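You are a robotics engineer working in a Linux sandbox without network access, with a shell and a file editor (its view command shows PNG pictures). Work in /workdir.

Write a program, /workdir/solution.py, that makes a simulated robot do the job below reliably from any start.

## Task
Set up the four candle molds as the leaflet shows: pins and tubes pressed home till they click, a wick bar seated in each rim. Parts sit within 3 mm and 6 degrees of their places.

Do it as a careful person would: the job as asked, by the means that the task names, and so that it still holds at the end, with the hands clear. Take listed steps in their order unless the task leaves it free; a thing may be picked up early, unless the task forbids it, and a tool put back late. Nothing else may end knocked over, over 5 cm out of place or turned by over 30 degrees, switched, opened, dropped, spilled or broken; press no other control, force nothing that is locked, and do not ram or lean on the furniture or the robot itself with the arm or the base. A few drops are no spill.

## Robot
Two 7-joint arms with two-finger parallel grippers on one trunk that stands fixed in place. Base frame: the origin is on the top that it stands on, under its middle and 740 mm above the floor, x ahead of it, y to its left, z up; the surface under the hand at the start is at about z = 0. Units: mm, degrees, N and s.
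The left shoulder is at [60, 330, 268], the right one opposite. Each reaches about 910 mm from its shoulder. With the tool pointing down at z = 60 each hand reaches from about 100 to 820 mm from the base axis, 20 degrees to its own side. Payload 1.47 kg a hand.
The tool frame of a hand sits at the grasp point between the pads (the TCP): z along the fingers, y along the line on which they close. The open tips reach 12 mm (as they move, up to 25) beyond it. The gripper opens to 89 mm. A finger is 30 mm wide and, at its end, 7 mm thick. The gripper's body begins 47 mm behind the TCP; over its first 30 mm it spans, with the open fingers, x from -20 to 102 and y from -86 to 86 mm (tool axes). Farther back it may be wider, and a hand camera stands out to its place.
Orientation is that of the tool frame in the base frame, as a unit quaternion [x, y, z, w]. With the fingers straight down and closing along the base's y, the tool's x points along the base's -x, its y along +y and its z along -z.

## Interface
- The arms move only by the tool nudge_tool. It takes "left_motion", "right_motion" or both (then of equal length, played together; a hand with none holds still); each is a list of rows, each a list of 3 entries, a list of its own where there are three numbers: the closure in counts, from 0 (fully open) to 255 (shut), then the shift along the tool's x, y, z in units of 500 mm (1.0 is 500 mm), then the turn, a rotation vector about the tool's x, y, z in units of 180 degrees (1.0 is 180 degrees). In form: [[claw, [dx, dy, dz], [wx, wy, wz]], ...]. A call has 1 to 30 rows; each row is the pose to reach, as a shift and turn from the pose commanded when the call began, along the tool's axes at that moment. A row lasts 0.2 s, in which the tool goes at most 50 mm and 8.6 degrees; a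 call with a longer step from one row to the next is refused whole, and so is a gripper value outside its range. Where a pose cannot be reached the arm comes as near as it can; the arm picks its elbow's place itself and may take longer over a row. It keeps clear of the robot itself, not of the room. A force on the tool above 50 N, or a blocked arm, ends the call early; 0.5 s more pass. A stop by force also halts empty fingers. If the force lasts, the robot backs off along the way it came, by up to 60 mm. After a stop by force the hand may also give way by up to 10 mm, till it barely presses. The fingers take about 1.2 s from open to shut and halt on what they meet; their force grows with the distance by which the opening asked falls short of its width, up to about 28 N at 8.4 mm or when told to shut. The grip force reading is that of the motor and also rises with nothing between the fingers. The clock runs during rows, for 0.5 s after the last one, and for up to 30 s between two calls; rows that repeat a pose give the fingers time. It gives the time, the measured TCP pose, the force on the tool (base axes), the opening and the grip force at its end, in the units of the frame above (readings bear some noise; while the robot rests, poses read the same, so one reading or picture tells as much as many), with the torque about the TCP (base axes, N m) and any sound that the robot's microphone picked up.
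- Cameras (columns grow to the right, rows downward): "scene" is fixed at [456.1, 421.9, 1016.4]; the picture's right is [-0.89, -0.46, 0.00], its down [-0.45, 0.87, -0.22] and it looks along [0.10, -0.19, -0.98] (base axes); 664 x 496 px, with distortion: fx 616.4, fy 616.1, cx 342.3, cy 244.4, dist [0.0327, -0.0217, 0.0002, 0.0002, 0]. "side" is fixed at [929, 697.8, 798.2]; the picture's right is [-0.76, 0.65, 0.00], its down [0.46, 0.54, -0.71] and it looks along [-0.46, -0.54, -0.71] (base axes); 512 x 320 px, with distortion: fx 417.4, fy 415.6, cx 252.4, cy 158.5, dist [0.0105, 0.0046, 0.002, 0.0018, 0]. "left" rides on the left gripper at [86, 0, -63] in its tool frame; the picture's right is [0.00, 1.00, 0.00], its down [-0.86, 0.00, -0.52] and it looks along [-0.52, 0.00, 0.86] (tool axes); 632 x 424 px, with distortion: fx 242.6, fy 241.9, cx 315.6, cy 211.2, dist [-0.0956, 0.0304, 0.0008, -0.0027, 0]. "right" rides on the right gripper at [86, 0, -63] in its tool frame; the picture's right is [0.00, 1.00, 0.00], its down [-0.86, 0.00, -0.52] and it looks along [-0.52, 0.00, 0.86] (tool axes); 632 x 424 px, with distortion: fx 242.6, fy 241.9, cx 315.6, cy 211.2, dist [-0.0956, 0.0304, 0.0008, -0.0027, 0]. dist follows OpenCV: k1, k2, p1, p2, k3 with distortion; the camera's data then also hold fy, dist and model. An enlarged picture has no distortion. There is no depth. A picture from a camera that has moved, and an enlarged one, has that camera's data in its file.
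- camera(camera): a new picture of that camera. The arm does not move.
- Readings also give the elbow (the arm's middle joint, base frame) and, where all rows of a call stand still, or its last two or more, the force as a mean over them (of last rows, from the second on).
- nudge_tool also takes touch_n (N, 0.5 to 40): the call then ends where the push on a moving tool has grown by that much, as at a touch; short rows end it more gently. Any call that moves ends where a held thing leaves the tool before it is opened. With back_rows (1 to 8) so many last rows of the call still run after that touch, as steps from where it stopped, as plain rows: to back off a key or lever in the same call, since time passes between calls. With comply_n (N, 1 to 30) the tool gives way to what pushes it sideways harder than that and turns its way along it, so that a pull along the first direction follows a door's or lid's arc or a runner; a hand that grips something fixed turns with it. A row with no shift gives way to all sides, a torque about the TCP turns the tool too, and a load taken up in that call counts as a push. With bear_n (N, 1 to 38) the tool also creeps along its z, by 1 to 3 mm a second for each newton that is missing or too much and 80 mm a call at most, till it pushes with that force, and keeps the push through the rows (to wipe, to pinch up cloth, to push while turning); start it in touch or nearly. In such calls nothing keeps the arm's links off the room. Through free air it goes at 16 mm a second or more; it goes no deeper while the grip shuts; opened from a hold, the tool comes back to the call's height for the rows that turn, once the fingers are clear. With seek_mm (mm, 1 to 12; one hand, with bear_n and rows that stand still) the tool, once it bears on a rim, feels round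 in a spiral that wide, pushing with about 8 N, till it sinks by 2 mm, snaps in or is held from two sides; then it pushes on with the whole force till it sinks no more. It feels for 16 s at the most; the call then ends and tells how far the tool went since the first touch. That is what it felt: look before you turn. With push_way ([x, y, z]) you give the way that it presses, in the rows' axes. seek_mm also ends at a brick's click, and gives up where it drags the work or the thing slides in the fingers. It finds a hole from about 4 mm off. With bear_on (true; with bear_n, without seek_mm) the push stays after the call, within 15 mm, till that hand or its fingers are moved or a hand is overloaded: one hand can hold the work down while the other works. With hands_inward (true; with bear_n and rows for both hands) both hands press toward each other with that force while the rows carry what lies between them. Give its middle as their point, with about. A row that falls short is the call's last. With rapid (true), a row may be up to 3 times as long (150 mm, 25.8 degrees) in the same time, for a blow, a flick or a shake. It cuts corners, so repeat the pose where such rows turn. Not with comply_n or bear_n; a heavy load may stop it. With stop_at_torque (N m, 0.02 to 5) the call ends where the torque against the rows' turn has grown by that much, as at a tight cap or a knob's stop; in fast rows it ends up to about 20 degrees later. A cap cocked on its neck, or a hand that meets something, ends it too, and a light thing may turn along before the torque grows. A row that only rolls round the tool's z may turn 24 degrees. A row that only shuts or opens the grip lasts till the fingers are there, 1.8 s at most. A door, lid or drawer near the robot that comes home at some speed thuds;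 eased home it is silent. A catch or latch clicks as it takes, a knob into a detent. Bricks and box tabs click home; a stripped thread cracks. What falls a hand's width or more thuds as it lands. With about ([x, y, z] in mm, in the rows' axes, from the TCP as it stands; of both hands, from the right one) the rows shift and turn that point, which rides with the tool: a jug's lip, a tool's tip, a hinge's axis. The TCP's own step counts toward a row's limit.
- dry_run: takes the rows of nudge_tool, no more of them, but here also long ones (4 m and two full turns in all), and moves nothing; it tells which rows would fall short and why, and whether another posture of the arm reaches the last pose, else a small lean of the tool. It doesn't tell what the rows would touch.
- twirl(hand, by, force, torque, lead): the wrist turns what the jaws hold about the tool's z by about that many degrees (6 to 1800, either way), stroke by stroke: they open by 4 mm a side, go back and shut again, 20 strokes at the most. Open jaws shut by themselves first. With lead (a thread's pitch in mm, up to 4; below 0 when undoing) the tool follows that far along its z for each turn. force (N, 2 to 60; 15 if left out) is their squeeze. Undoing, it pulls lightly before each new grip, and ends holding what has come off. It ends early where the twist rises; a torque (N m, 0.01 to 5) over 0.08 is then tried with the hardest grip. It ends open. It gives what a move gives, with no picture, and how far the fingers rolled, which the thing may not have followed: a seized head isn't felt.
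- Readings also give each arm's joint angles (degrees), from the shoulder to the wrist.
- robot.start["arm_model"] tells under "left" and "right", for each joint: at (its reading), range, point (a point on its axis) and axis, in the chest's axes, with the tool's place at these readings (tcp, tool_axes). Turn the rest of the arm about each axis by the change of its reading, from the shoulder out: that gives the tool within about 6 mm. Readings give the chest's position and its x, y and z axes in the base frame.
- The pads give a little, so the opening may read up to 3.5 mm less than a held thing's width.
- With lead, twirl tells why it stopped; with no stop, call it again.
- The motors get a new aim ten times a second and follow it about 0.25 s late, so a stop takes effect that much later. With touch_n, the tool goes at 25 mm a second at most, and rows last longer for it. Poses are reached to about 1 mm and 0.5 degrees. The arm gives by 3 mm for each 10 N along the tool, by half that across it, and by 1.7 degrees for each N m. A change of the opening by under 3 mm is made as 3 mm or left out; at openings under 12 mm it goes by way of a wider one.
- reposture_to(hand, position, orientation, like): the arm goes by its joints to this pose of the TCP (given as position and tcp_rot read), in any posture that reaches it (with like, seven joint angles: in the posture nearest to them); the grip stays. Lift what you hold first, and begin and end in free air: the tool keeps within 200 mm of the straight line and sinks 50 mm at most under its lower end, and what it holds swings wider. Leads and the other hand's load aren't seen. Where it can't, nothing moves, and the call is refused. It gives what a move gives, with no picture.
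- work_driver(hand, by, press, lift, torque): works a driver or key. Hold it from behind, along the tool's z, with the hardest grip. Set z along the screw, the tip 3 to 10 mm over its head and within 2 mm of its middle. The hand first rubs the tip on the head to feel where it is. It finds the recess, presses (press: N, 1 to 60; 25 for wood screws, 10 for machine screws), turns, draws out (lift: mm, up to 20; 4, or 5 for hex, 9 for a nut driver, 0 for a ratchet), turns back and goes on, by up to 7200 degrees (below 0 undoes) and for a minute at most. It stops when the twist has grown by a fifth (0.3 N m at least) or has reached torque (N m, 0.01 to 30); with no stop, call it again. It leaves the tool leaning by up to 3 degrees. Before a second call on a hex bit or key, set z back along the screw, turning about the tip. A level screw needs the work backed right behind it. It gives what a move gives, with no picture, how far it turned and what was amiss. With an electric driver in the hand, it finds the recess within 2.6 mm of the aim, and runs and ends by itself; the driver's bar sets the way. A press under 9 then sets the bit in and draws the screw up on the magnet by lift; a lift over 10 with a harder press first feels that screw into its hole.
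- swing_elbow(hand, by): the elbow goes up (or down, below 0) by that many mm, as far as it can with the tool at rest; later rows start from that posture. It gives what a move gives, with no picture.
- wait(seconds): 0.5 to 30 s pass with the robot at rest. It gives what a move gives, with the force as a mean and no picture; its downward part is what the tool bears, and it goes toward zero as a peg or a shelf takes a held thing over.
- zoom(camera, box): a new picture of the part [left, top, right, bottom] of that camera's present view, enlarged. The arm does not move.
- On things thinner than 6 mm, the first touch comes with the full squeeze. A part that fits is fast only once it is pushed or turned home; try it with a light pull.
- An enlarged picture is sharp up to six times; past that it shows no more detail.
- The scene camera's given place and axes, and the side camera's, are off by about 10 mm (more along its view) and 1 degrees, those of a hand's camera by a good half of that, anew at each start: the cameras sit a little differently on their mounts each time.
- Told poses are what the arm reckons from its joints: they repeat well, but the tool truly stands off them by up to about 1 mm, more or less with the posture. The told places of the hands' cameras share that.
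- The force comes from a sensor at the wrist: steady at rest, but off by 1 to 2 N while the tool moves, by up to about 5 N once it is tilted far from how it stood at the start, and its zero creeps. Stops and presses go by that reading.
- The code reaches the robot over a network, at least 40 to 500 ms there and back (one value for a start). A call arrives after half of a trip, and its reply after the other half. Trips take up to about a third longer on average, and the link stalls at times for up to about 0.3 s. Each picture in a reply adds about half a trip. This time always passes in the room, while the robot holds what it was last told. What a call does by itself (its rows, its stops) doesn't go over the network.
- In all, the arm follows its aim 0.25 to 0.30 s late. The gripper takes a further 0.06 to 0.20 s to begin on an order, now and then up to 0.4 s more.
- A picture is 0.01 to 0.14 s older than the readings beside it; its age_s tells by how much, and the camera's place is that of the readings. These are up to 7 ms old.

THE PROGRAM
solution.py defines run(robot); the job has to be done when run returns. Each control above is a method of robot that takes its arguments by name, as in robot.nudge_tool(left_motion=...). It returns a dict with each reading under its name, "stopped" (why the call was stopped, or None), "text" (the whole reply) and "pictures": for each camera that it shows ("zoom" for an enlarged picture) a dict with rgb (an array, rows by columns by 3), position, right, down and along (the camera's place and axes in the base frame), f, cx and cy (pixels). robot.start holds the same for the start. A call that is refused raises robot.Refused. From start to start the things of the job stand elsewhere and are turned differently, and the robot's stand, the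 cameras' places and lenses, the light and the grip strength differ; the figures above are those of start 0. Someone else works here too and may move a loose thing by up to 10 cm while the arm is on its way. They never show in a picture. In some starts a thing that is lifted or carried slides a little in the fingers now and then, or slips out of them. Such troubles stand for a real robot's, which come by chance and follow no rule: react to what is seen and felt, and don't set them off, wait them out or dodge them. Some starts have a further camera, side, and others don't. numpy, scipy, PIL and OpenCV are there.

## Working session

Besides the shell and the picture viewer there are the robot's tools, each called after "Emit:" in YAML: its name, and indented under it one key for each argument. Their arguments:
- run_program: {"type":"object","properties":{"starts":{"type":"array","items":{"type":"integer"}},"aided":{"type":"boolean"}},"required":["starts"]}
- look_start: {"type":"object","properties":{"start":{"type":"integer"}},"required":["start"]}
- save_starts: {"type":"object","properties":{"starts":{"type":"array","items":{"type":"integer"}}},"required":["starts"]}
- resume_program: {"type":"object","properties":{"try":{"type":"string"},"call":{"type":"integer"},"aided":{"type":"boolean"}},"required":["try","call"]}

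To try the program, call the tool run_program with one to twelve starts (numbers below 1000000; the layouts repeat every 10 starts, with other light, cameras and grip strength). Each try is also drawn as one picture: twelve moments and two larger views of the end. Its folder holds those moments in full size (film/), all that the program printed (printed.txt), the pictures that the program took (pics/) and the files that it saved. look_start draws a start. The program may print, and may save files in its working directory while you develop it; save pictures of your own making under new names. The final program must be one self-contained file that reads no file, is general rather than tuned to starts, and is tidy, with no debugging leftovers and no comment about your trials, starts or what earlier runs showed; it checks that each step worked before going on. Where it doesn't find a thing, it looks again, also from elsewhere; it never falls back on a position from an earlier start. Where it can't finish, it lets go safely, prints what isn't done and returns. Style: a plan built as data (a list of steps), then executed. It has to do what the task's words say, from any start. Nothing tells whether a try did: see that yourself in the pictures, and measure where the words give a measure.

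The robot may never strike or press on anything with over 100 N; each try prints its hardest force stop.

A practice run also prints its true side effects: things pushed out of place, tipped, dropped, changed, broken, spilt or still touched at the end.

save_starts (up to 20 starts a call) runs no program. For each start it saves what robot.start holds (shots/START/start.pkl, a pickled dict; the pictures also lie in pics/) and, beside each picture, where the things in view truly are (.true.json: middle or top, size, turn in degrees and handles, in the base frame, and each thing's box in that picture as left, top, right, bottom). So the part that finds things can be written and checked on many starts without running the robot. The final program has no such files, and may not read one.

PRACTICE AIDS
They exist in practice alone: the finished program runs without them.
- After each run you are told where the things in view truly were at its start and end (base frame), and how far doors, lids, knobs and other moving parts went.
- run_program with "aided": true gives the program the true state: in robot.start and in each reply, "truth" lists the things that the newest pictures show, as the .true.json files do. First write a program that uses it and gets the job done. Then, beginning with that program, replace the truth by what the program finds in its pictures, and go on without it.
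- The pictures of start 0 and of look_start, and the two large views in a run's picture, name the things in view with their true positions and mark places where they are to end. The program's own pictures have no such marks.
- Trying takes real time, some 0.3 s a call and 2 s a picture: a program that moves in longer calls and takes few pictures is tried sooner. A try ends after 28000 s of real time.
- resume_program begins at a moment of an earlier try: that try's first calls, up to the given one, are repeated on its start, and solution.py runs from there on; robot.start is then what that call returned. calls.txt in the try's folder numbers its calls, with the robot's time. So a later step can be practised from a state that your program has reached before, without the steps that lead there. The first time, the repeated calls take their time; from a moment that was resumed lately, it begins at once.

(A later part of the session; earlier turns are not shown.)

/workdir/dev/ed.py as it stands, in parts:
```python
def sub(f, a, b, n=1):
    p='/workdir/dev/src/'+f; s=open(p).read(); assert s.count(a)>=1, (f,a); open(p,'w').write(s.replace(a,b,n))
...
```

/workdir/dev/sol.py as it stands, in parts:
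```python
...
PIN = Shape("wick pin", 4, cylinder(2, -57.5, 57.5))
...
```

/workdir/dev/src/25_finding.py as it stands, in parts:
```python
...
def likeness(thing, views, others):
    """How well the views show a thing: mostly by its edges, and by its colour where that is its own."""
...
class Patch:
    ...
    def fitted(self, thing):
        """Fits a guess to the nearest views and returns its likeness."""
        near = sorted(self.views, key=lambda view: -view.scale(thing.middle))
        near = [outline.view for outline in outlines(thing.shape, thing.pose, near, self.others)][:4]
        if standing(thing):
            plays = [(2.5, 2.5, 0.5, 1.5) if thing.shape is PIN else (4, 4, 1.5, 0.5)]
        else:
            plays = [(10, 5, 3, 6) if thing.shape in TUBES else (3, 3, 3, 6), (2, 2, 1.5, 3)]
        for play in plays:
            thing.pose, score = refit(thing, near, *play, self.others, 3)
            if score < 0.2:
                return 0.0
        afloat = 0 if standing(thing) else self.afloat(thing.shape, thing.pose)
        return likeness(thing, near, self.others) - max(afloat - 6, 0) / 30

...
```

```bash
cd /workdir; cat dev/t29.py; cat dev/ed.py; cat dev/debug.py; cat dev/lg.sh; ls runs | tail -8
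```

```text
from tv import *
import sol; sol.log=lambda *a:None
run='028_start53'; S=shots(run); board,rack,leaf=layout_of(run); base=board.solids+rack.solids+leaf.solids
table=table_top([view_of(s,S[12]['fix']) for s in S[:10]],board.pose)
def pins(*P): return [s for p in P for s in Thing(PIN,shift(*p)).solids]
blk=[(363,-125,65.5),(335,-97,65.5),(306,-68,65.5)]
seat=lambda k:(rack.pose@shift(SLOTS[k],0,81.5))[:3,3]
cases=[((11,12),(533,-218),blk),((14,15),(640,-343),blk),((16,17),(650,-200),blk),((18,19),(750,-340),blk),((21,22),(658,-418),blk),((24,25),(667,-432),blk),
 ((31,32),(540,-255),blk[1:]+[seat(3)]),((34,35),(434,-194),blk[1:]+[seat(3)]),((39,40),(330,-89),blk[2:]+[seat(3),seat(2)]),((41,42),(650,-200),blk[2:]+[seat(3),seat(2)])]
for ids,c,known in cases:
    V=[view_of(S[i]) for i in ids]; t0=time.time(); P=Patch(V,shift(*c),(190,190),base+pins(*known),table)
    hints=[Thing(PIN,shift(*seat(k))@shift(z=-52)@w@shift(z=53)) for k in range(4) if all(norm(seat(k)-q)>15 for q in known) for w in (UPRIGHT,*turn('z',range(0,360,60))@turn('y',6))]
    F=P.detect((PIN,),7,hints); print(ids,round(time.time()-t0,1))
    for th,sc in F[:3]: print('    ',th.middle,round(heading(th.pose[:3,2])),round(lean(th.pose[:3,2])),round(sc,2),len(outlines(PIN,th.pose,V,P.others)),round(float(P.afloat(PIN,th.pose)),1))
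def sub(f, a, b, n=1):
    p='/workdir/dev/src/'+f; s=open(p).read(); assert s.count(a)>=1, (f,a); open(p,'w').write(s.replace(a,b,n))
def between(f, a, b, new):
    p='/workdir/dev/src/'+f; s=open(p).read(); i=s.index(a); j=s.index(b,i) if b else len(s); open(p,'w').write(s[:i]+new+s[j:])


# ---------------------------------------------------------------- debugging (not in the final program)
import pickle, time as _time, traceback
np.set_printoptions(precision=1, suppress=True, linewidth=200)
_LOG = open('log.txt', 'w'); _SHOTS = []; _STATE = {'n': 0, 'truth': {}, 't0': _time.time()}
def log(*a):
    print(*a, file=_LOG); _LOG.flush()
_call = Link.call
def _logged(self, control, **k):
    _STATE['n'] += 1; n = _STATE['n']
    try:
        o = _call(self, control, **k)
    except self.robot.Refused as e:
        log(n, control, 'REFUSED', str(e)[:200], np.array(k.get('like', []))); raise
    h = k.get('hand') or ('left' if 'left_motion' in k else 'right' if 'right_motion' in k else None)
    if h:
        ex = [l[:70] for l in o['text'].split('\n') if not l.startswith(('left_', 'right_', 'chest', 't:', 'truth', 'stops so')) and 'joints allow' not in l]
        dq = ('dq %.0f' % np.abs(np.subtract(o[h + '_joint angles'], k['like'])).max(), np.round(k['like']).astype(int)) if 'like' in k else ()
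        log('  .', n, control[:5], h[0], k.get('touch_n', ''), o[h + '_position'], 'F', o[h + '_wrist_force'], 'w', o[h + '_gripper_width'], *dq, *ex)
    if o.get('pictures'):
        _SHOTS.append(dict(n=n, picture=list(o['pictures'].values())[0], camera=k.get('camera'), truth=o.get('truth'), state={a: b for a, b in self.readings.items() if a not in ('pictures', 'text', 'arm_model')}))
        log('  .', n, control, k, 'shot', len(_SHOTS) - 1)
        if o.get('truth'): _STATE['truth'] = o['truth']
    return o
Link.call = _logged
_look = Hand.look
def _look2(self, *a, **k):
    v = _look(self, *a, **k); _SHOTS[-1].update(fix=self.fix, mount=self.mount, opening=self.opening, load=self.load and (self.load.shape.name, self.grip)); v.shot = len(_SHOTS) - 1
    return v
Hand.look = _look2
def true_of(thing):
    T = [t for t in _STATE['truth'] if thing.shape.name.split()[0] in t['name'] and thing.shape.name.split()[-1] in t['name']]
    if not T: return ''
    t = min(T, key=lambda t: norm(t['centre'] - thing.middle)); return f"T{t['centre']} y{t['yaw']} t{t['tilt']}"
def show(thing):
    a = thing.pose[:3, 0 if thing.shape not in (PIN, TALL, SHORT) else 2]
    return f"{thing.shape.name} {thing.middle} y{heading(a):.1f} t{lean(thing.pose[:3, 2]):.1f} {true_of(thing)}"
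_run = run
def run(robot):
    try:
        _run(robot)
    except Exception:
        log(traceback.format_exc()); raise
    finally:
        log('real', round(_time.time() - _STATE['t0']), 'cpu', round(_time.process_time()), 'calls', _STATE['n'], 'shots', len(_SHOTS))
        for s in _SHOTS: s['picture'] = dict(s['picture'], rgb=cv2.imencode('.png', s['picture']['rgb'])[1])
        pickle.dump(_SHOTS, open('shots.pkl', 'wb'))
grep -v '^  \.' /workdir/runs/$1/log.txt | grep -v -E "${2:-^(claim|grasp|put|board)}" | sed -e 's/  */ /g' | cut -c1-${3:-150}
027_start48
027_start49
028_start42
028_start44
028_start45
028_start49
028_start50
028_start53
```

```bash
cd /workdir/dev; python3 - <<'E'
from ed import *
sub('25_finding.py','return likeness(thing, near, self.others) - max(afloat - 6, 0) / 30','return likeness(thing, near, self.others) - max(afloat - (3 if thing.shape is PIN else 6), 0) / 30')
E
sh build.sh; cd /workdir/dev; python3 t29.py
```

```text
(11, 12) 3.4
     [ 549.4 -164.8   11.1] -25 86 0.8 2 2.9
     [ 546.5 -166.6   18.2] -29 65 0.46 2 8.2
(14, 15) 3.1
     [ 663.5 -425.5   25.8] -57 106 0.67 2 2.9
(16, 17) 2.5
(18, 19) 2.7
     [ 660.6 -420.9   26. ] -50 90 0.76 2 2.5
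(21, 22) 3.3
     [ 664.2 -425.4   21.3] -56 104 0.69 2 2.2
     [ 651.2 -372.5   82.2] -103 7 0.36 2 60.0
     [ 568.5 -285.7   36.1] 108 100 0.28 2 3.1
(24, 25) 3.0
     [ 663.8 -425.2   19.4] -56 102 0.74 2 3.4
     [ 660.  -419.7   30. ] -56 86 0.66 2 4.6
     [ 655.6 -375.6   82.2] -68 9 0.33 2 60.0
(31, 32) 2.7
     [ 534.6 -257.1   82.2] -138 6 0.37 2 60.0
(34, 35) 2.8
     [ 534.5 -256.9   82.2] -141 5 0.62 2 60.0
     [ 627.7 -177.7    9.4] -103 88 0.32 2 2.1
     [ 343.7 -400.7   59.3] 147 91 0.26 1 1.7
(39, 40) 1.6
(41, 42) 2.1
     [ 534.7 -257.9   82.2] -146 5 0.7 2 60.0
     [ 543.2 -253.    82.2] 3 6 0.28 2 60.0
     [ 423.1 -274.4   12. ] -47 91 0.26 1 2.0
```

Emit:
run_program:
  starts: [53,51,52,56,57,58]
  aided: true

```text
start 53: the program ran to its end; ended at 1112 s after 683 calls; force stops 0; side effects: none; picture: runs/029_start53/film.png
truly, at the start (base frame, mm): wick bar middle [433.0, -262.0, 15.0], turned 133.0 degrees; wick bar middle [385.0, -98.0, 15.0], turned 132.0 degrees; wick bar middle [344.0, -196.0, 15.0], turned 157.0 degrees; wick bar middle [641.0, -151.0, 15.0], turned -88.0 degrees; wick pin middle [391.0, -153.0, 66.0], turned 135.0 degrees; short mold tube middle [816.0, -424.0, 31.0], turned -35.0 degrees; wick pin middle [363.0, -125.0, 66.0], turned 135.0 degrees; tall mold tube middle [919.0, -318.0, 28.0], turned -70.0 degrees; wick pin middle [335.0, -97.0, 66.0], turned 135.0 degrees; tall mold tube middle [718.0, -551.0, 31.0], turned 178.0 degrees; wick pin middle [306.0, -68.0, 66.0], turned 135.0 degrees; short mold tube middle [832.0, -265.0, 31.0], turned 149.0 degrees; candle mold leaflet middle [408.0, -528.0, 133.0], turned 146.0 degrees; work board middle [602.0, -246.0, 17.0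], turned 135.0 degrees; mold rack middle [567.0, -282.0, 22.0], turned 135.0 degrees
truly, at the end (base frame, mm): wick bar middle [593.0, -313.0, 117.0], turned 135.0 degrees; wick bar middle [486.0, -201.0, 87.0], turned 135.0 degrees; wick bar middle [540.0, -257.0, 117.0], turned 135.0 degrees; wick bar middle [649.0, -369.0, 87.0], turned -45.0 degrees; wick pin middle [648.0, -369.0, 82.0], turned 139.0 degrees; short mold tube middle [648.0, -369.0, 54.0], turned -55.0 degrees; wick pin middle [594.0, -313.0, 82.0], turned 135.0 degrees; tall mold tube middle [594.0, -313.0, 69.0], turned -105.0 degrees; wick pin middle [539.0, -257.0, 82.0], turned 135.0 degrees; tall mold tube middle [539.0, -257.0, 69.0], turned -132.0 degrees; wick pin middle [485.0, -201.0, 82.0], turned 135.0 degrees; short mold tube middle [485.0, -201.0, 54.0], turned -130.0 degrees; candle mold leaflet middle [408.0, -528.0, 133.0], turned 146.0 degrees
All four molds are set up.

start 51: the program ran to its end; ended at 1548 s after 830 calls; force stops 0; side effects: none; picture: runs/029_start51/film.png
truly, at the start (base frame, mm): wick bar middle [344.0, -186.0, 15.0], turned -153.0 degrees; wick bar middle [453.0, 100.0, 15.0], turned 9.0 degrees; wick bar middle [547.0, -23.0, 15.0], turned 112.0 degrees; wick bar middle [257.0, -26.0, 9.0], turned -114.0 degrees; wick pin middle [391.0, -153.0, 66.0], turned 135.0 degrees; short mold tube middle [789.0, -328.0, 31.0], turned 42.0 degrees; wick pin middle [363.0, -125.0, 66.0], turned 135.0 degrees; tall mold tube middle [711.0, -565.0, 31.0], turned -70.0 degrees; wick pin middle [335.0, -97.0, 66.0], turned 135.0 degrees; tall mold tube middle [646.0, -498.0, 31.0], turned 6.0 degrees; wick pin middle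 [306.0, -68.0, 66.0], turned 135.0 degrees; short mold tube middle [851.0, -378.0, 31.0], turned 135.0 degrees; candle mold leaflet middle [395.0, -515.0, 133.0], turned 133.0 degrees; work board middle [602.0, -246.0, 17.0], turned 135.0 degrees; mold rack middle [567.0, -282.0, 22.0], turned 135.0 degrees
truly, at the end (base frame, mm): wick bar middle [650.0, -364.0, 87.0], turned 135.0 degrees; wick bar middle [485.0, -198.0, 87.0], turned -45.0 degrees; wick bar middle [595.0, -310.0, 117.0], turned 135.0 degrees; wick bar middle [540.0, -254.0, 117.0], turned 135.0 degrees; wick pin middle [650.0, -364.0, 82.0], turned 135.0 degrees; short mold tube middle [650.0, -364.0, 54.0], turned -5.0 degrees; wick pin middle [595.0, -309.0, 82.0], turned 135.0 degrees; tall mold tube middle [595.0, -309.0, 69.0], turned -89.0 degrees; wick pin middle [540.0, -254.0, 82.0], turned 136.0 degrees; tall mold tube middle [540.0, -254.0, 69.0], turned -9.0 degrees; wick pin middle [485.0, -199.0, 82.0], turned 147.0 degrees; short mold tube middle [485.0, -199.0, 54.0], turned -35.0 degrees; candle mold leaflet middle [395.0, -515.0, 133.0], turned 133.0 degrees
All four molds are set up.

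start 52: the program ran to its end; ended at 2057 s after 1053 calls; force stops 0; side effects: none; picture: runs/029_start52/film.png
truly, at the start (base frame, mm): wick bar middle [520.0, -88.0, 14.0], turned -122.0 degrees; wick bar middle [315.0, 96.0, 9.0], turned 66.0 degrees; wick bar middle [544.0, -284.0, 15.0], turned 155.0 degrees; wick bar middle [330.0, -15.0, 15.0], turned -20.0 degrees; wick pin middle [285.0, -188.0, 66.0], turned 135.0 degrees; short mold tube middle [573.0, -495.0, 31.0], turned -42.0 degrees; wick pin middle [257.0, -160.0, 66.0], turned 135.0 degrees; tall mold tube middle [648.0, -419.0, 31.0], turned 35.0 degrees; wick pin middle [229.0, -132.0, 66.0], turned 135.0 degrees; tall mold tube middle [766.0, -371.0, 31.0], turned -110.0 degrees; wick pin middle [200.0, -104.0, 66.0], turned 135.0 degrees; short mold tube middle [864.0, -472.0, 28.0], turned -127.0 degrees; mold rack middle [461.0, -317.0, 22.0], turned 135.0 degrees; work board middle [496.0, -281.0, 17.0], turned 135.0 degrees; candle mold leaflet middle [277.0, -524.0, 133.0], turned 144.0 degrees
truly, at the end (base frame, mm): wick bar middle [488.0, -344.0, 117.0], turned -45.0 degrees; wick bar middle [379.0, -235.0, 87.0], turned -45.0 degrees; wick bar middle [543.0, -399.0, 87.0], turned 135.0 degrees; wick bar middle [433.0, -289.0, 117.0], turned -45.0 degrees; wick pin middle [544.0, -400.0, 82.0], turned 135.0 degrees; short mold tube middle [544.0, -400.0, 54.0], turned 45.0 degrees; wick pin middle [489.0, -345.0, 82.0], turned 135.0 degrees; tall mold tube middle [489.0, -345.0, 69.0], turned -20.0 degrees; wick pin middle [433.0, -289.0, 82.0], turned 135.0 degrees; tall mold tube middle [433.0, -289.0, 69.0], turned -109.0 degrees; wick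 pin middle [378.0, -234.0, 82.0], turned 139.0 degrees; short mold tube middle [378.0, -234.0, 54.0], turned -173.0 degrees; candle mold leaflet middle [277.0, -524.0, 133.0], turned 144.0 degrees
All four molds are set up.

start 56: the program ran to its end; ended at 1105 s after 693 calls; force stops 0; side effects: none; picture: runs/029_start56/film.png
truly, at the start (base frame, mm): wick bar middle [249.0, 144.0, 15.0], turned 179.0 degrees; wick bar middle [152.0, 246.0, 9.0], turned 54.0 degrees; wick bar middle [572.0, 254.0, 15.0], turned -31.0 degrees; wick bar middle [500.0, 78.0, 15.0], turned 163.0 degrees; wick pin middle [335.0, 118.0, 66.0], turned -180.0 degrees; short mold tube middle [902.0, 149.0, 31.0], turned -145.0 degrees; wick pin middle [295.0, 118.0, 66.0], turned -180.0 degrees; tall mold tube middle [652.0, 308.0, 31.0], turned -136.0 degrees; wick pin middle [255.0, 118.0, 66.0], turned -180.0 degrees; tall mold tube middle [759.0, 334.0, 31.0], turned 153.0 degrees; wick pin middle [215.0, 118.0, 66.0], turned -180.0 degrees; short mold tube middle [798.0, 76.0, 31.0], turned -152.0 degrees; candle mold leaflet middle [493.0, -131.0, 133.0], turned 176.0 degrees; mold rack middle [550.0, 152.0, 22.0], turned -180.0 degrees; work board middle [550.0, 202.0, 17.0], turned -180.0 degrees
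truly, at the end (base frame, mm): wick bar middle [511.0, 152.0, 117.0], turned 180.0 degrees; wick bar middle [434.0, 152.0, 87.0], turned 0.0 degrees; wick bar middle [668.0, 152.0, 87.0], turned 0.0 degrees; wick bar middle [590.0, 152.0, 117.0], turned 180.0 degrees; wick pin middle [667.0, 152.0, 82.0], turned -171.0 degrees; short mold tube middle [667.0, 152.0, 54.0], turned -86.0 degrees; wick pin middle [589.0, 152.0, 82.0], turned -174.0 degrees; tall mold tube middle [589.0, 152.0, 69.0], turned -89.0 degrees; wick pin middle [511.0, 152.0, 82.0], turned -173.0 degrees; tall mold tube middle [511.0, 152.0, 69.0], turned 99.0 degrees; wick pin middle [433.0, 152.0, 82.0], turned 172.0 degrees; short mold tube middle [433.0, 152.0, 54.0], turned -86.0 degrees
All four molds are set up.

start 57: the program ran to its end; ended at 1360 s after 849 calls; force stops 0; side effects: none; picture: runs/029_start57/film.png
truly, at the start (base frame, mm): wick bar middle [418.0, -26.0, 15.0], turned -65.0 degrees; wick bar middle [423.0, -110.0, 15.0], turned -110.0 degrees; wick bar middle [346.0, -197.0, 15.0], turned 177.0 degrees; wick bar middle [639.0, -56.0, 12.0], turned 83.0 degrees; wick pin middle [391.0, -153.0, 66.0], turned 135.0 degrees; short mold tube middle [930.0, -372.0, 31.0], turned -38.0 degrees; wick pin middle [363.0, -125.0, 66.0], turned 135.0 degrees; tall mold tube middle [761.0, -575.0, 31.0], turned 112.0 degrees; wick pin middle [335.0, -97.0, 66.0], turned 135.0 degrees; tall mold tube middle [648.0, -232.0, 31.0], turned 13.0 degrees; wick pin middle [306.0, -68.0, 66.0], turned 135.0 degrees; short mold tube middle [836.0, -451.0, 31.0], turned -158.0 degrees; candle mold leaflet middle [455.0, -492.0, 133.0], turned 133.0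 degrees; mold rack middle [567.0, -282.0, 22.0], turned 135.0 degrees; work board middle [602.0, -246.0, 17.0], turned 135.0 degrees
truly, at the end (base frame, mm): wick bar middle [485.0, -199.0, 87.0], turned -45.0 degrees; wick bar middle [594.0, -309.0, 117.0], turned -45.0 degrees; wick bar middle [539.0, -254.0, 117.0], turned 135.0 degrees; wick bar middle [650.0, -365.0, 87.0], turned 135.0 degrees; wick pin middle [650.0, -364.0, 82.0], turned 135.0 degrees; short mold tube middle [650.0, -364.0, 54.0], turned -118.0 degrees; wick pin middle [595.0, -309.0, 82.0], turned 135.0 degrees; tall mold tube middle [595.0, -309.0, 69.0], turned -110.0 degrees; wick pin middle [539.0, -254.0, 82.0], turned 135.0 degrees; tall mold tube middle [539.0, -254.0, 69.0], turned 10.0 degrees; wick pin middle [484.0, -199.0, 82.0], turned 142.0 degrees; short mold tube middle [484.0, -199.0, 54.0], turned -110.0 degrees; candle mold leaflet middle [455.0, -492.0, 133.0], turned 133.0 degrees
All four molds are set up.

start 58: the program ran to its end; ended at 912 s after 520 calls; force stops 0; side effects: none; picture: runs/029_start58/film.png
truly, at the start (base frame, mm): wick bar middle [639.0, -110.0, 15.0], turned 139.0 degrees; wick bar middle [414.0, -214.0, 12.0], turned 41.0 degrees; wick bar middle [692.0, -60.0, 15.0], turned 174.0 degrees; wick bar middle [509.0, 120.0, 15.0], turned -11.0 degrees; wick pin middle [427.0, -118.0, 66.0], turned 135.0 degrees; short mold tube middle [733.0, -506.0, 31.0], turned 156.0 degrees; wick pin middle [398.0, -90.0, 66.0], turned 135.0 degrees; tall mold tube middle [851.0, -427.0, 31.0], turned -167.0 degrees; wick pin middle [370.0, -61.0, 66.0], turned 135.0 degrees; tall mold tube middle [938.0, -335.0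, 31.0], turned -129.0 degrees; wick pin middle [342.0, -33.0, 66.0], turned 135.0 degrees; short mold tube middle [742.0, -231.0, 31.0], turned 96.0 degrees; candle mold leaflet middle [419.0, -472.0, 133.0], turned 140.0 degrees; work board middle [638.0, -211.0, 17.0], turned 135.0 degrees; mold rack middle [602.0, -246.0, 22.0], turned 135.0 degrees
truly, at the end (base frame, mm): wick bar middle [630.0, -93.0, 15.0], turned -172.0 degrees; wick bar middle [414.0, -215.0, 12.0], turned 42.0 degrees; wick bar middle [692.0, -60.0, 15.0], turned 174.0 degrees; wick bar middle [509.0, 120.0, 15.0], turned -11.0 degrees; wick pin middle [685.0, -329.0, 82.0], turned 135.0 degrees; short mold tube middle [733.0, -506.0, 31.0], turned 156.0 degrees; wick pin middle [630.0, -274.0, 82.0], turned 147.0 degrees; tall mold tube middle [630.0, -274.0, 69.0], turned -110.0 degrees; wick pin middle [575.0, -219.0, 82.0], turned 145.0 degrees; tall mold tube middle [575.0, -219.0, 69.0], turned -119.0 degrees; wick pin middle [520.0, -163.0, 82.0], turned 135.0 degrees; short mold tube middle [672.0, -120.0, 31.0], turned -77.0 degrees; candle mold leaflet middle [419.0, -472.0, 133.0], turned 140.0 degrees
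Stopped because the short tube is not where it was. Not done: press short tube 1 home; press short tube 2 home; seat wick bar 1; seat wick bar 2; seat wick bar 3; seat wick bar 4; check the finished molds.
```

```bash
cd /workdir; for s in 53 51 52 56 57 58; do echo == $s; grep -E "SETBACK|^real" runs/029_start$s/log.txt; done; sh dev/lg.sh 029_start58 '^(board|  bear|lowered|touch)' | tail -70
```

```text
== 53
!!! SETBACK the part slipped out of the fingers
real 1243 cpu 74 calls 683 shots 76
== 51
real 1604 cpu 87 calls 830 shots 92
== 52
!!! SETBACK the part slipped out of the fingers
!!! SETBACK the part slipped out of the fingers
!!! SETBACK the part slipped out of the fingers
!!! SETBACK the part slipped out of the fingers
real 2138 cpu 121 calls 1053 shots 113
== 56
real 1196 cpu 90 calls 693 shots 76
== 57
real 1477 cpu 99 calls 849 shots 91
== 58
!!! SETBACK the tall tube is not where it was
!!! SETBACK the part slipped out of the fingers
!!! SETBACK the part slipped out of the fingers
!!! SETBACK the short tube is not where it was
!!! SETBACK the short tube is not where it was
!!! SETBACK the short tube is not where it was
!!! SETBACK the short tube is not where it was
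!!! SETBACK the short tube is not where it was
!!! SETBACK the short tube is not where it was
!!! SETBACK the short tube is not where it was
!!! SETBACK the short tube is not where it was
!!! SETBACK the short tube is not where it was
real 923 cpu 148 calls 520 shots 74
put [524.9 -49.6 8. ] cost 2.3 [18. 45. 3. 68. 22. 98. 38.]
!!! SETBACK the part slipped out of the fingers
=== STEP fill ['tall tube', (1, 2)] 1 call 277
claim tall tube [ 748.6 -155.7 32.2] y138.9 t91.8 T[748.0, -154.0, 32.0] y-131.0 t90 0.71
grasp tall tube [ 748.6 -155.7 32.2] y138.9 t91.8 T[748.0, -154.0, 32.0] y-131.0 t90 cost 0.0 tilt 54 open 70 (43, 49) False [ 41. 48. -21. 85. -57. 4
locate tall tube [ 748.2 -155.4 31.6] y139.8 t91.6 T[748.0, -154.0, 32.0] y-131.0 t90 0.83 moved [-0.4 0.3 -0.6]
grasp tall tube [ 748.2 -155.4 31.6] y139.8 t91.6 T[748.0, -154.0, 32.0] y-131.0 t90 cost 0.0 tilt 54 open 70 (43, 49) False [ 41. 48. -21. 86. -58. 4
put [524.9 -49.6 8. ] cost 1.5 [10. 48. 16. 70. 13. 92. 41.]
in hand [ 0.7 0.5 -0. 0. -2.8 -0. ] 0.72
down at -0.0
locate tall tube [524.8 -49.9 53.2] y8.5 t0.1 T[525.0, -48.0, 53.0] y-119.0 t0 0.65 moved [-0.8 0.1 0.2]
grasp tall tube [524.8 -49.9 53.2] y8.5 t0.1 T[525.0, -48.0, 53.0] y-119.0 t0 cost 0 tilt 0 open 68 (43, 49) True [ 15. 18. 18. 105. -6. 57. 26.]
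locate tall tube [526.1 -49.6 55.1] y-20.4 t0.3 T[525.0, -48.0, 53.0] y-119.0 t0 0.78 moved [1.4 0.3 1.9]
grasp tall tube [526.1 -49.6 55.1] y-20.4 t0.3 T[525.0, -48.0, 53.0] y-119.0 t0 cost 0 tilt 0 open 68 (43, 49) True [ 25. 18. 7. 105. -2. 58. 138.]
locate tall tube [524. -50.1 55. ] y-96.2 t0.2 T[525.0, -48.0, 53.0] y-119.0 t0 0.83 moved [-2.1 -0.5 -0.1]
grasp tall tube [524. -50.1 55. ] y-96.2 t0.2 T[525.0, -48.0, 53.0] y-119.0 t0 cost 0 tilt 0 open 68 (43, 49) True [ 25. 17. 7. 106. -2. 57. 138.]
fill tall tube 1 [ 11. 10. 1. 99. 0. 71. 117.]
in hand [ 0.3 0.2 0.8 0.6 -0.1 -0. ] 0.79
mold [-0.2 0.1 0. ] 0.9
FILLED tall tube [ 574.6 -219.9 69. ] y73.4 t0.0 T[630.0, -274.0, 69.0] y-110.0 t0
=== STEP fill ['short tube', (0, 3)] 0 call 346
grasp short tube [ 741.6 -232.7 31.9] y5.9 t88.9 T[742.0, -231.0, 32.0] y96.0 t90 cost 4.0 tilt 28 open 86 (56, 64) False [ 20. 59. -7. 53. -23. 74. 1
locate short tube [ 741. -233.5 32.6] y6.1 t90.4 T[742.0, -231.0, 32.0] y96.0 t90 0.7 moved [-0.6 -0.9 0.7]
grasp short tube [ 741. -233.5 32.6] y6.1 t90.4 T[742.0, -231.0, 32.0] y96.0 t90 cost 4.0 tilt 28 open 86 (56, 64) False [ 22. 61. -10. 50. -19. 77. 1
put [524.9 -49.6 8. ] cost 1.0 [ 40. 36. 1. 91. -25. 72. 136.]
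!!! SETBACK the part slipped out of the fingers
=== STEP fill ['short tube', (0, 3)] 1 call 358
claim short tube [ 665.2 -113. 44.7] y16.0 t85.4 T[672.0, -120.0, 31.0] y-77.0 t90 0.48
grasp short tube [ 665.2 -113. 44.7] y16.0 t85.4 T[672.0, -120.0, 31.0] y-77.0 t90 cost 2.4 tilt 58 open 78 (43, 49) False [ 17. 26. 8. 116. -119. 32.
locate short tube [ 669.5 -115.7 43.2] y14.3 t93.5 T[672.0, -120.0, 31.0] y-77.0 t90 0.52 moved [ 4.3 -2.7 -1.5]
grasp short tube [ 669.5 -115.7 43.2] y14.3 t93.5 T[672.0, -120.0, 31.0] y-77.0 t90 cost 1.7 tilt 41 open 78 (43, 49) False [ 3. 27. 15. 112. -88. 16.
!!! SETBACK the short tube is not where it was
=== STEP fill ['short tube', (0, 3)] 2 call 376
claim short tube [ 670.2 -115.6 46.7] y13.4 t90.8 T[672.0, -120.0, 31.0] y-77.0 t90 0.55
grasp short tube [ 670.2 -115.6 46.7] y13.4 t90.8 T[672.0, -120.0, 31.0] y-77.0 t90 cost 1.7 tilt 43 open 78 (43, 49) False [ 25. 35. 12. 103. 94. -27
!!! SETBACK the short tube is not where it was
=== STEP fill ['short tube', (0, 3)] 3 call 392
claim short tube [ 670.6 -117.3 46. ] y13.5 t90.6 T[672.0, -120.0, 31.0] y-77.0 t90 0.57
grasp short tube [ 670.6 -117.3 46. ] y13.5 t90.6 T[672.0, -120.0, 31.0] y-77.0 t90 cost 2.1 tilt 53 open 78 (43, 49) False [ 19. 27. 5. 112. -105. 29
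!!! SETBACK the short tube is not where it was
=== STEP fill ['short tube', (0, 3)] 4 call 409
claim short tube [ 670.1 -116. 46.2] y13.3 t91.1 T[672.0, -120.0, 31.0] y-77.0 t90 0.55
grasp short tube [ 670.1 -116. 46.2] y13.3 t91.1 T[672.0, -120.0, 31.0] y-77.0 t90 cost 1.7 tilt 43 open 78 (43, 49) False [ 31. 35. 4. 102. 100. -24.
locate short tube [ 669.5 -120. 41.1] y17.1 t91.1 T[672.0, -120.0, 31.0] y-77.0 t90 0.48 moved [-0.6 -4. -5.1]
grasp short tube [ 669.5 -120. 41.1] y17.1 t91.1 T[672.0, -120.0, 31.0] y-77.0 t90 cost 2.1 tilt 52 open 78 (43, 49) False [ 35. 40. 2. 109. 72. -36. 
!!! SETBACK the short tube is not where it was
=== STEP fill ['short tube', (0, 3)] 5 call 429
claim short tube [ 670. -114.5 45.7] y12.5 t90.2 T[672.0, -120.0, 31.0] y-77.0 t90 0.52
grasp short tube [ 670. -114.5 45.7] y12.5 t90.2 T[672.0, -120.0, 31.0] y-77.0 t90 cost 1.9 tilt 36 open 78 (43, 49) False [ 14. 27. 4. 112. -61. 13. 
locate short tube [663.1 -75.4 36.9] y-110.8 t0.2 T[672.0, -120.0, 31.0] y-77.0 t90 0.27 moved [-6.9 39.1 -8.8]
!!! SETBACK the short tube is not where it was
=== STEP fill ['short tube', (0, 3)] 6 call 449
claim short tube [ 671.6 -122.7 48.2] y13.4 t89.3 T[672.0, -120.0, 31.0] y-77.0 t90 0.49
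grasp short tube [ 671.6 -122.7 48.2] y13.4 t89.3 T[672.0, -120.0, 31.0] y-77.0 t90 cost 2.1 tilt 54 open 78 (43, 49) False [ 26. 42. 15. 105. 74. -45
locate short tube [ 668.5 -117.3 43.6] y18.9 t89.1 T[672.0, -120.0, 31.0] y-77.0 t90 0.44 moved [-3.1 5.4 -4.5]
!!! SETBACK the short tube is not where it was
=== STEP fill ['short tube', (0, 3)] 7 call 466
claim short tube [ 670.5 -116.7 45.9] y14.2 t90.4 T[672.0, -120.0, 31.0] y-77.0 t90 0.57
grasp short tube [ 670.5 -116.7 45.9] y14.2 t90.4 T[672.0, -120.0, 31.0] y-77.0 t90 cost 2.1 tilt 53 open 78 (43, 49) False [ 27. 27. -4. 112. -105. 2
!!! SETBACK the short tube is not where it was
=== STEP fill ['short tube', (0, 3)] 8 call 483
claim short tube [ 670.3 -116.4 46.4] y13.6 t91.1 T[672.0, -120.0, 31.0] y-77.0 t90 0.56
grasp short tube [ 670.3 -116.4 46.4] y13.6 t91.1 T[672.0, -120.0, 31.0] y-77.0 t90 cost 1.7 tilt 43 open 78 (43, 49) False [ 31. 35. 4. 102. 100. -24
!!! SETBACK the short tube is not where it was
=== STEP fill ['short tube', (0, 3)] 9 call 500
claim short tube [ 670. -114.4 46.1] y12.9 t90.4 T[672.0, -120.0, 31.0] y-77.0 t90 0.53
grasp short tube [ 670. -114.4 46.1] y12.9 t90.4 T[672.0, -120.0, 31.0] y-77.0 t90 cost 1.7 tilt 44 open 78 (43, 49) False [ 14. 26. 5. 112. -94. 13. 
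locate short tube [ 673.7 -121. 40.5] y11.7 t88.7 T[672.0, -120.0, 31.0] y-77.0 t90 0.43 moved [ 3.7 -6.6 -5.6]
!!! SETBACK the short tube is not where it was
real 923 cpu 148 calls 520 shots 74
```

```bash
cd /workdir; grep -n "shot " runs/029_start58/log.txt | sed -n '38,60p' | cut -c1-120; cat dev/t9.py; cat dev/tv.py
```

```text
354:  . 288 camera {'camera': 'right'} shot 37
361:  . 294 zoom {'camera': 'right', 'box': [150, 184, 485, 408]} shot 38
372:  . 303 zoom {'camera': 'right', 'box': [90, 110, 557, 424]} shot 39
380:  . 310 zoom {'camera': 'right', 'box': [133, 35, 508, 287]} shot 40
385:  . 314 zoom {'camera': 'right', 'box': [188, 99, 452, 275]} shot 41
391:  . 319 zoom {'camera': 'right', 'box': [188, 105, 440, 273]} shot 42
403:  . 329 zoom {'camera': 'right', 'box': [145, 95, 493, 328]} shot 43
434:  . 352 zoom {'camera': 'right', 'box': [214, 190, 424, 330]} shot 44
450:  . 364 camera {'camera': 'right'} shot 45
453:  . 368 camera {'camera': 'right'} shot 46
459:  . 373 zoom {'camera': 'right', 'box': [166, 198, 437, 379]} shot 47
463:  . 376 zoom {'camera': 'right', 'box': [185, 174, 448, 350]} shot 48
469:  . 381 camera {'camera': 'right'} shot 49
474:  . 387 camera {'camera': 'right'} shot 50
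480:  . 392 zoom {'camera': 'right', 'box': [184, 178, 449, 355]} shot 51
487:  . 398 camera {'camera': 'right'} shot 52
492:  . 404 camera {'camera': 'right'} shot 53
498:  . 409 zoom {'camera': 'right', 'box': [166, 199, 437, 381]} shot 54
505:  . 415 camera {'camera': 'right'} shot 55
510:  . 421 camera {'camera': 'right'} shot 56
516:  . 426 zoom {'camera': 'right', 'box': [184, 178, 448, 355]} shot 57
520:  . 429 zoom {'camera': 'right', 'box': [166, 198, 436, 379]} shot 58
527:  . 435 camera {'camera': 'right'} shot 59
from tv import *
# usage: t9.py cols width run:shot ...
C={}; ims=[]
for a in sys.argv[3:]:
    r,ids=a.split(':'); C.setdefault(r,None); C[r]=C[r] or shots(r)
    ims+=[C[r][int(i)]['picture']['rgb'] for i in ids.split(',')]
sheet(ims,int(sys.argv[1]),int(sys.argv[2]))
import sys,pickle,json,time; sys.path.insert(0,'/workdir/dev')
from sol import *
from PIL import Image
np.set_printoptions(precision=1,suppress=True,linewidth=170)
def draw(view,items,k=1,crop=None):
    im=cv2.resize(view.rgb,None,fx=k,fy=k,interpolation=cv2.INTER_CUBIC).clip(0,255).astype('u1')
    for shape,pose,*col in items:
        o=Outline(shape,pose,view,())
        for p in view.project(place(pose,o.points)): cv2.circle(im,tuple(((p+.5)*k*8-4).astype(int).tolist()),8,col[0] if col else (255,0,255),-1,cv2.LINE_AA,3)
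    return im
def sheet(ims,cols,w,out='/workdir/dev/a.png'):
    ims=[cv2.resize(i,(w,round(i.shape[0]*w/i.shape[1])),interpolation=cv2.INTER_AREA) for i in ims]; h=max(i.shape[0] for i in ims)
    o=np.zeros((h*((len(ims)+cols-1)//cols),w*cols,3),'u1')
    for n,i in enumerate(ims): o[h*(n//cols):h*(n//cols)+i.shape[0],w*(n%cols):w*(n%cols+1)]=i
    Image.fromarray(o).save(out)
def truthof(i):
    import geo; return geo.load(i%10)
def start_views(s):
    V=[]
    blk={}
    for h in ('left','right'):
        a=Arm(h); b,r=a.balls(np.array(s[h+'_joint angles']),hand_balls(89)[FINGER_BALLS:]); blk[h]=[box(c,[1.7*k]*3) for c,k in zip(b,r)]
    for c,p in s['pictures'].items():
        B=[x for h in blk if h!=c for x in blk[h]]
        if c in blk: B+=[x.at(frame(s[c+'_position'],Rotation.from_quat(s[c+'_tcp_rot']).as_matrix())) for x in hand_solids(89)]+blk[c][:12]
        V.append(View(p,blockers=B))
    return V
def shots(run):
    S=pickle.load(open(f'/workdir/runs/{run}/shots.pkl','rb'))
    for s in S: s['picture']['rgb']=cv2.imdecode(s['picture']['rgb'],1)
    return S
def view_of(s,fix=None):
    v=View(s['picture'],s['fix'] if fix is None else fix); h=s['camera']; v.tool=frame(s['state'][h+'_position'],Rotation.from_quat(s['state'][h+'_tcp_rot']).as_matrix()); v.told=v.tool@s['mount']
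    v.blockers=[x.at(v.tool) for x in hand_solids(s['opening'])]
    return v
import re
def layout_of(run):
    l=[x for x in open(f'/workdir/runs/{run}/log.txt') if x.startswith('board')][0]
    return [Thing(s,shift(*map(float,m[0].split()))@turn('z',float(m[1]))) for s,m in zip((BOARD,RACK,LEAFLET),re.findall(r'(?:board|rack|leaflet) \[([^\]]*)\] y(\S+)',l))]
```

```bash
cd /workdir/dev; python3 t9.py 2 620 029_start58:45,46,47,48
```

```text
(no output)
```

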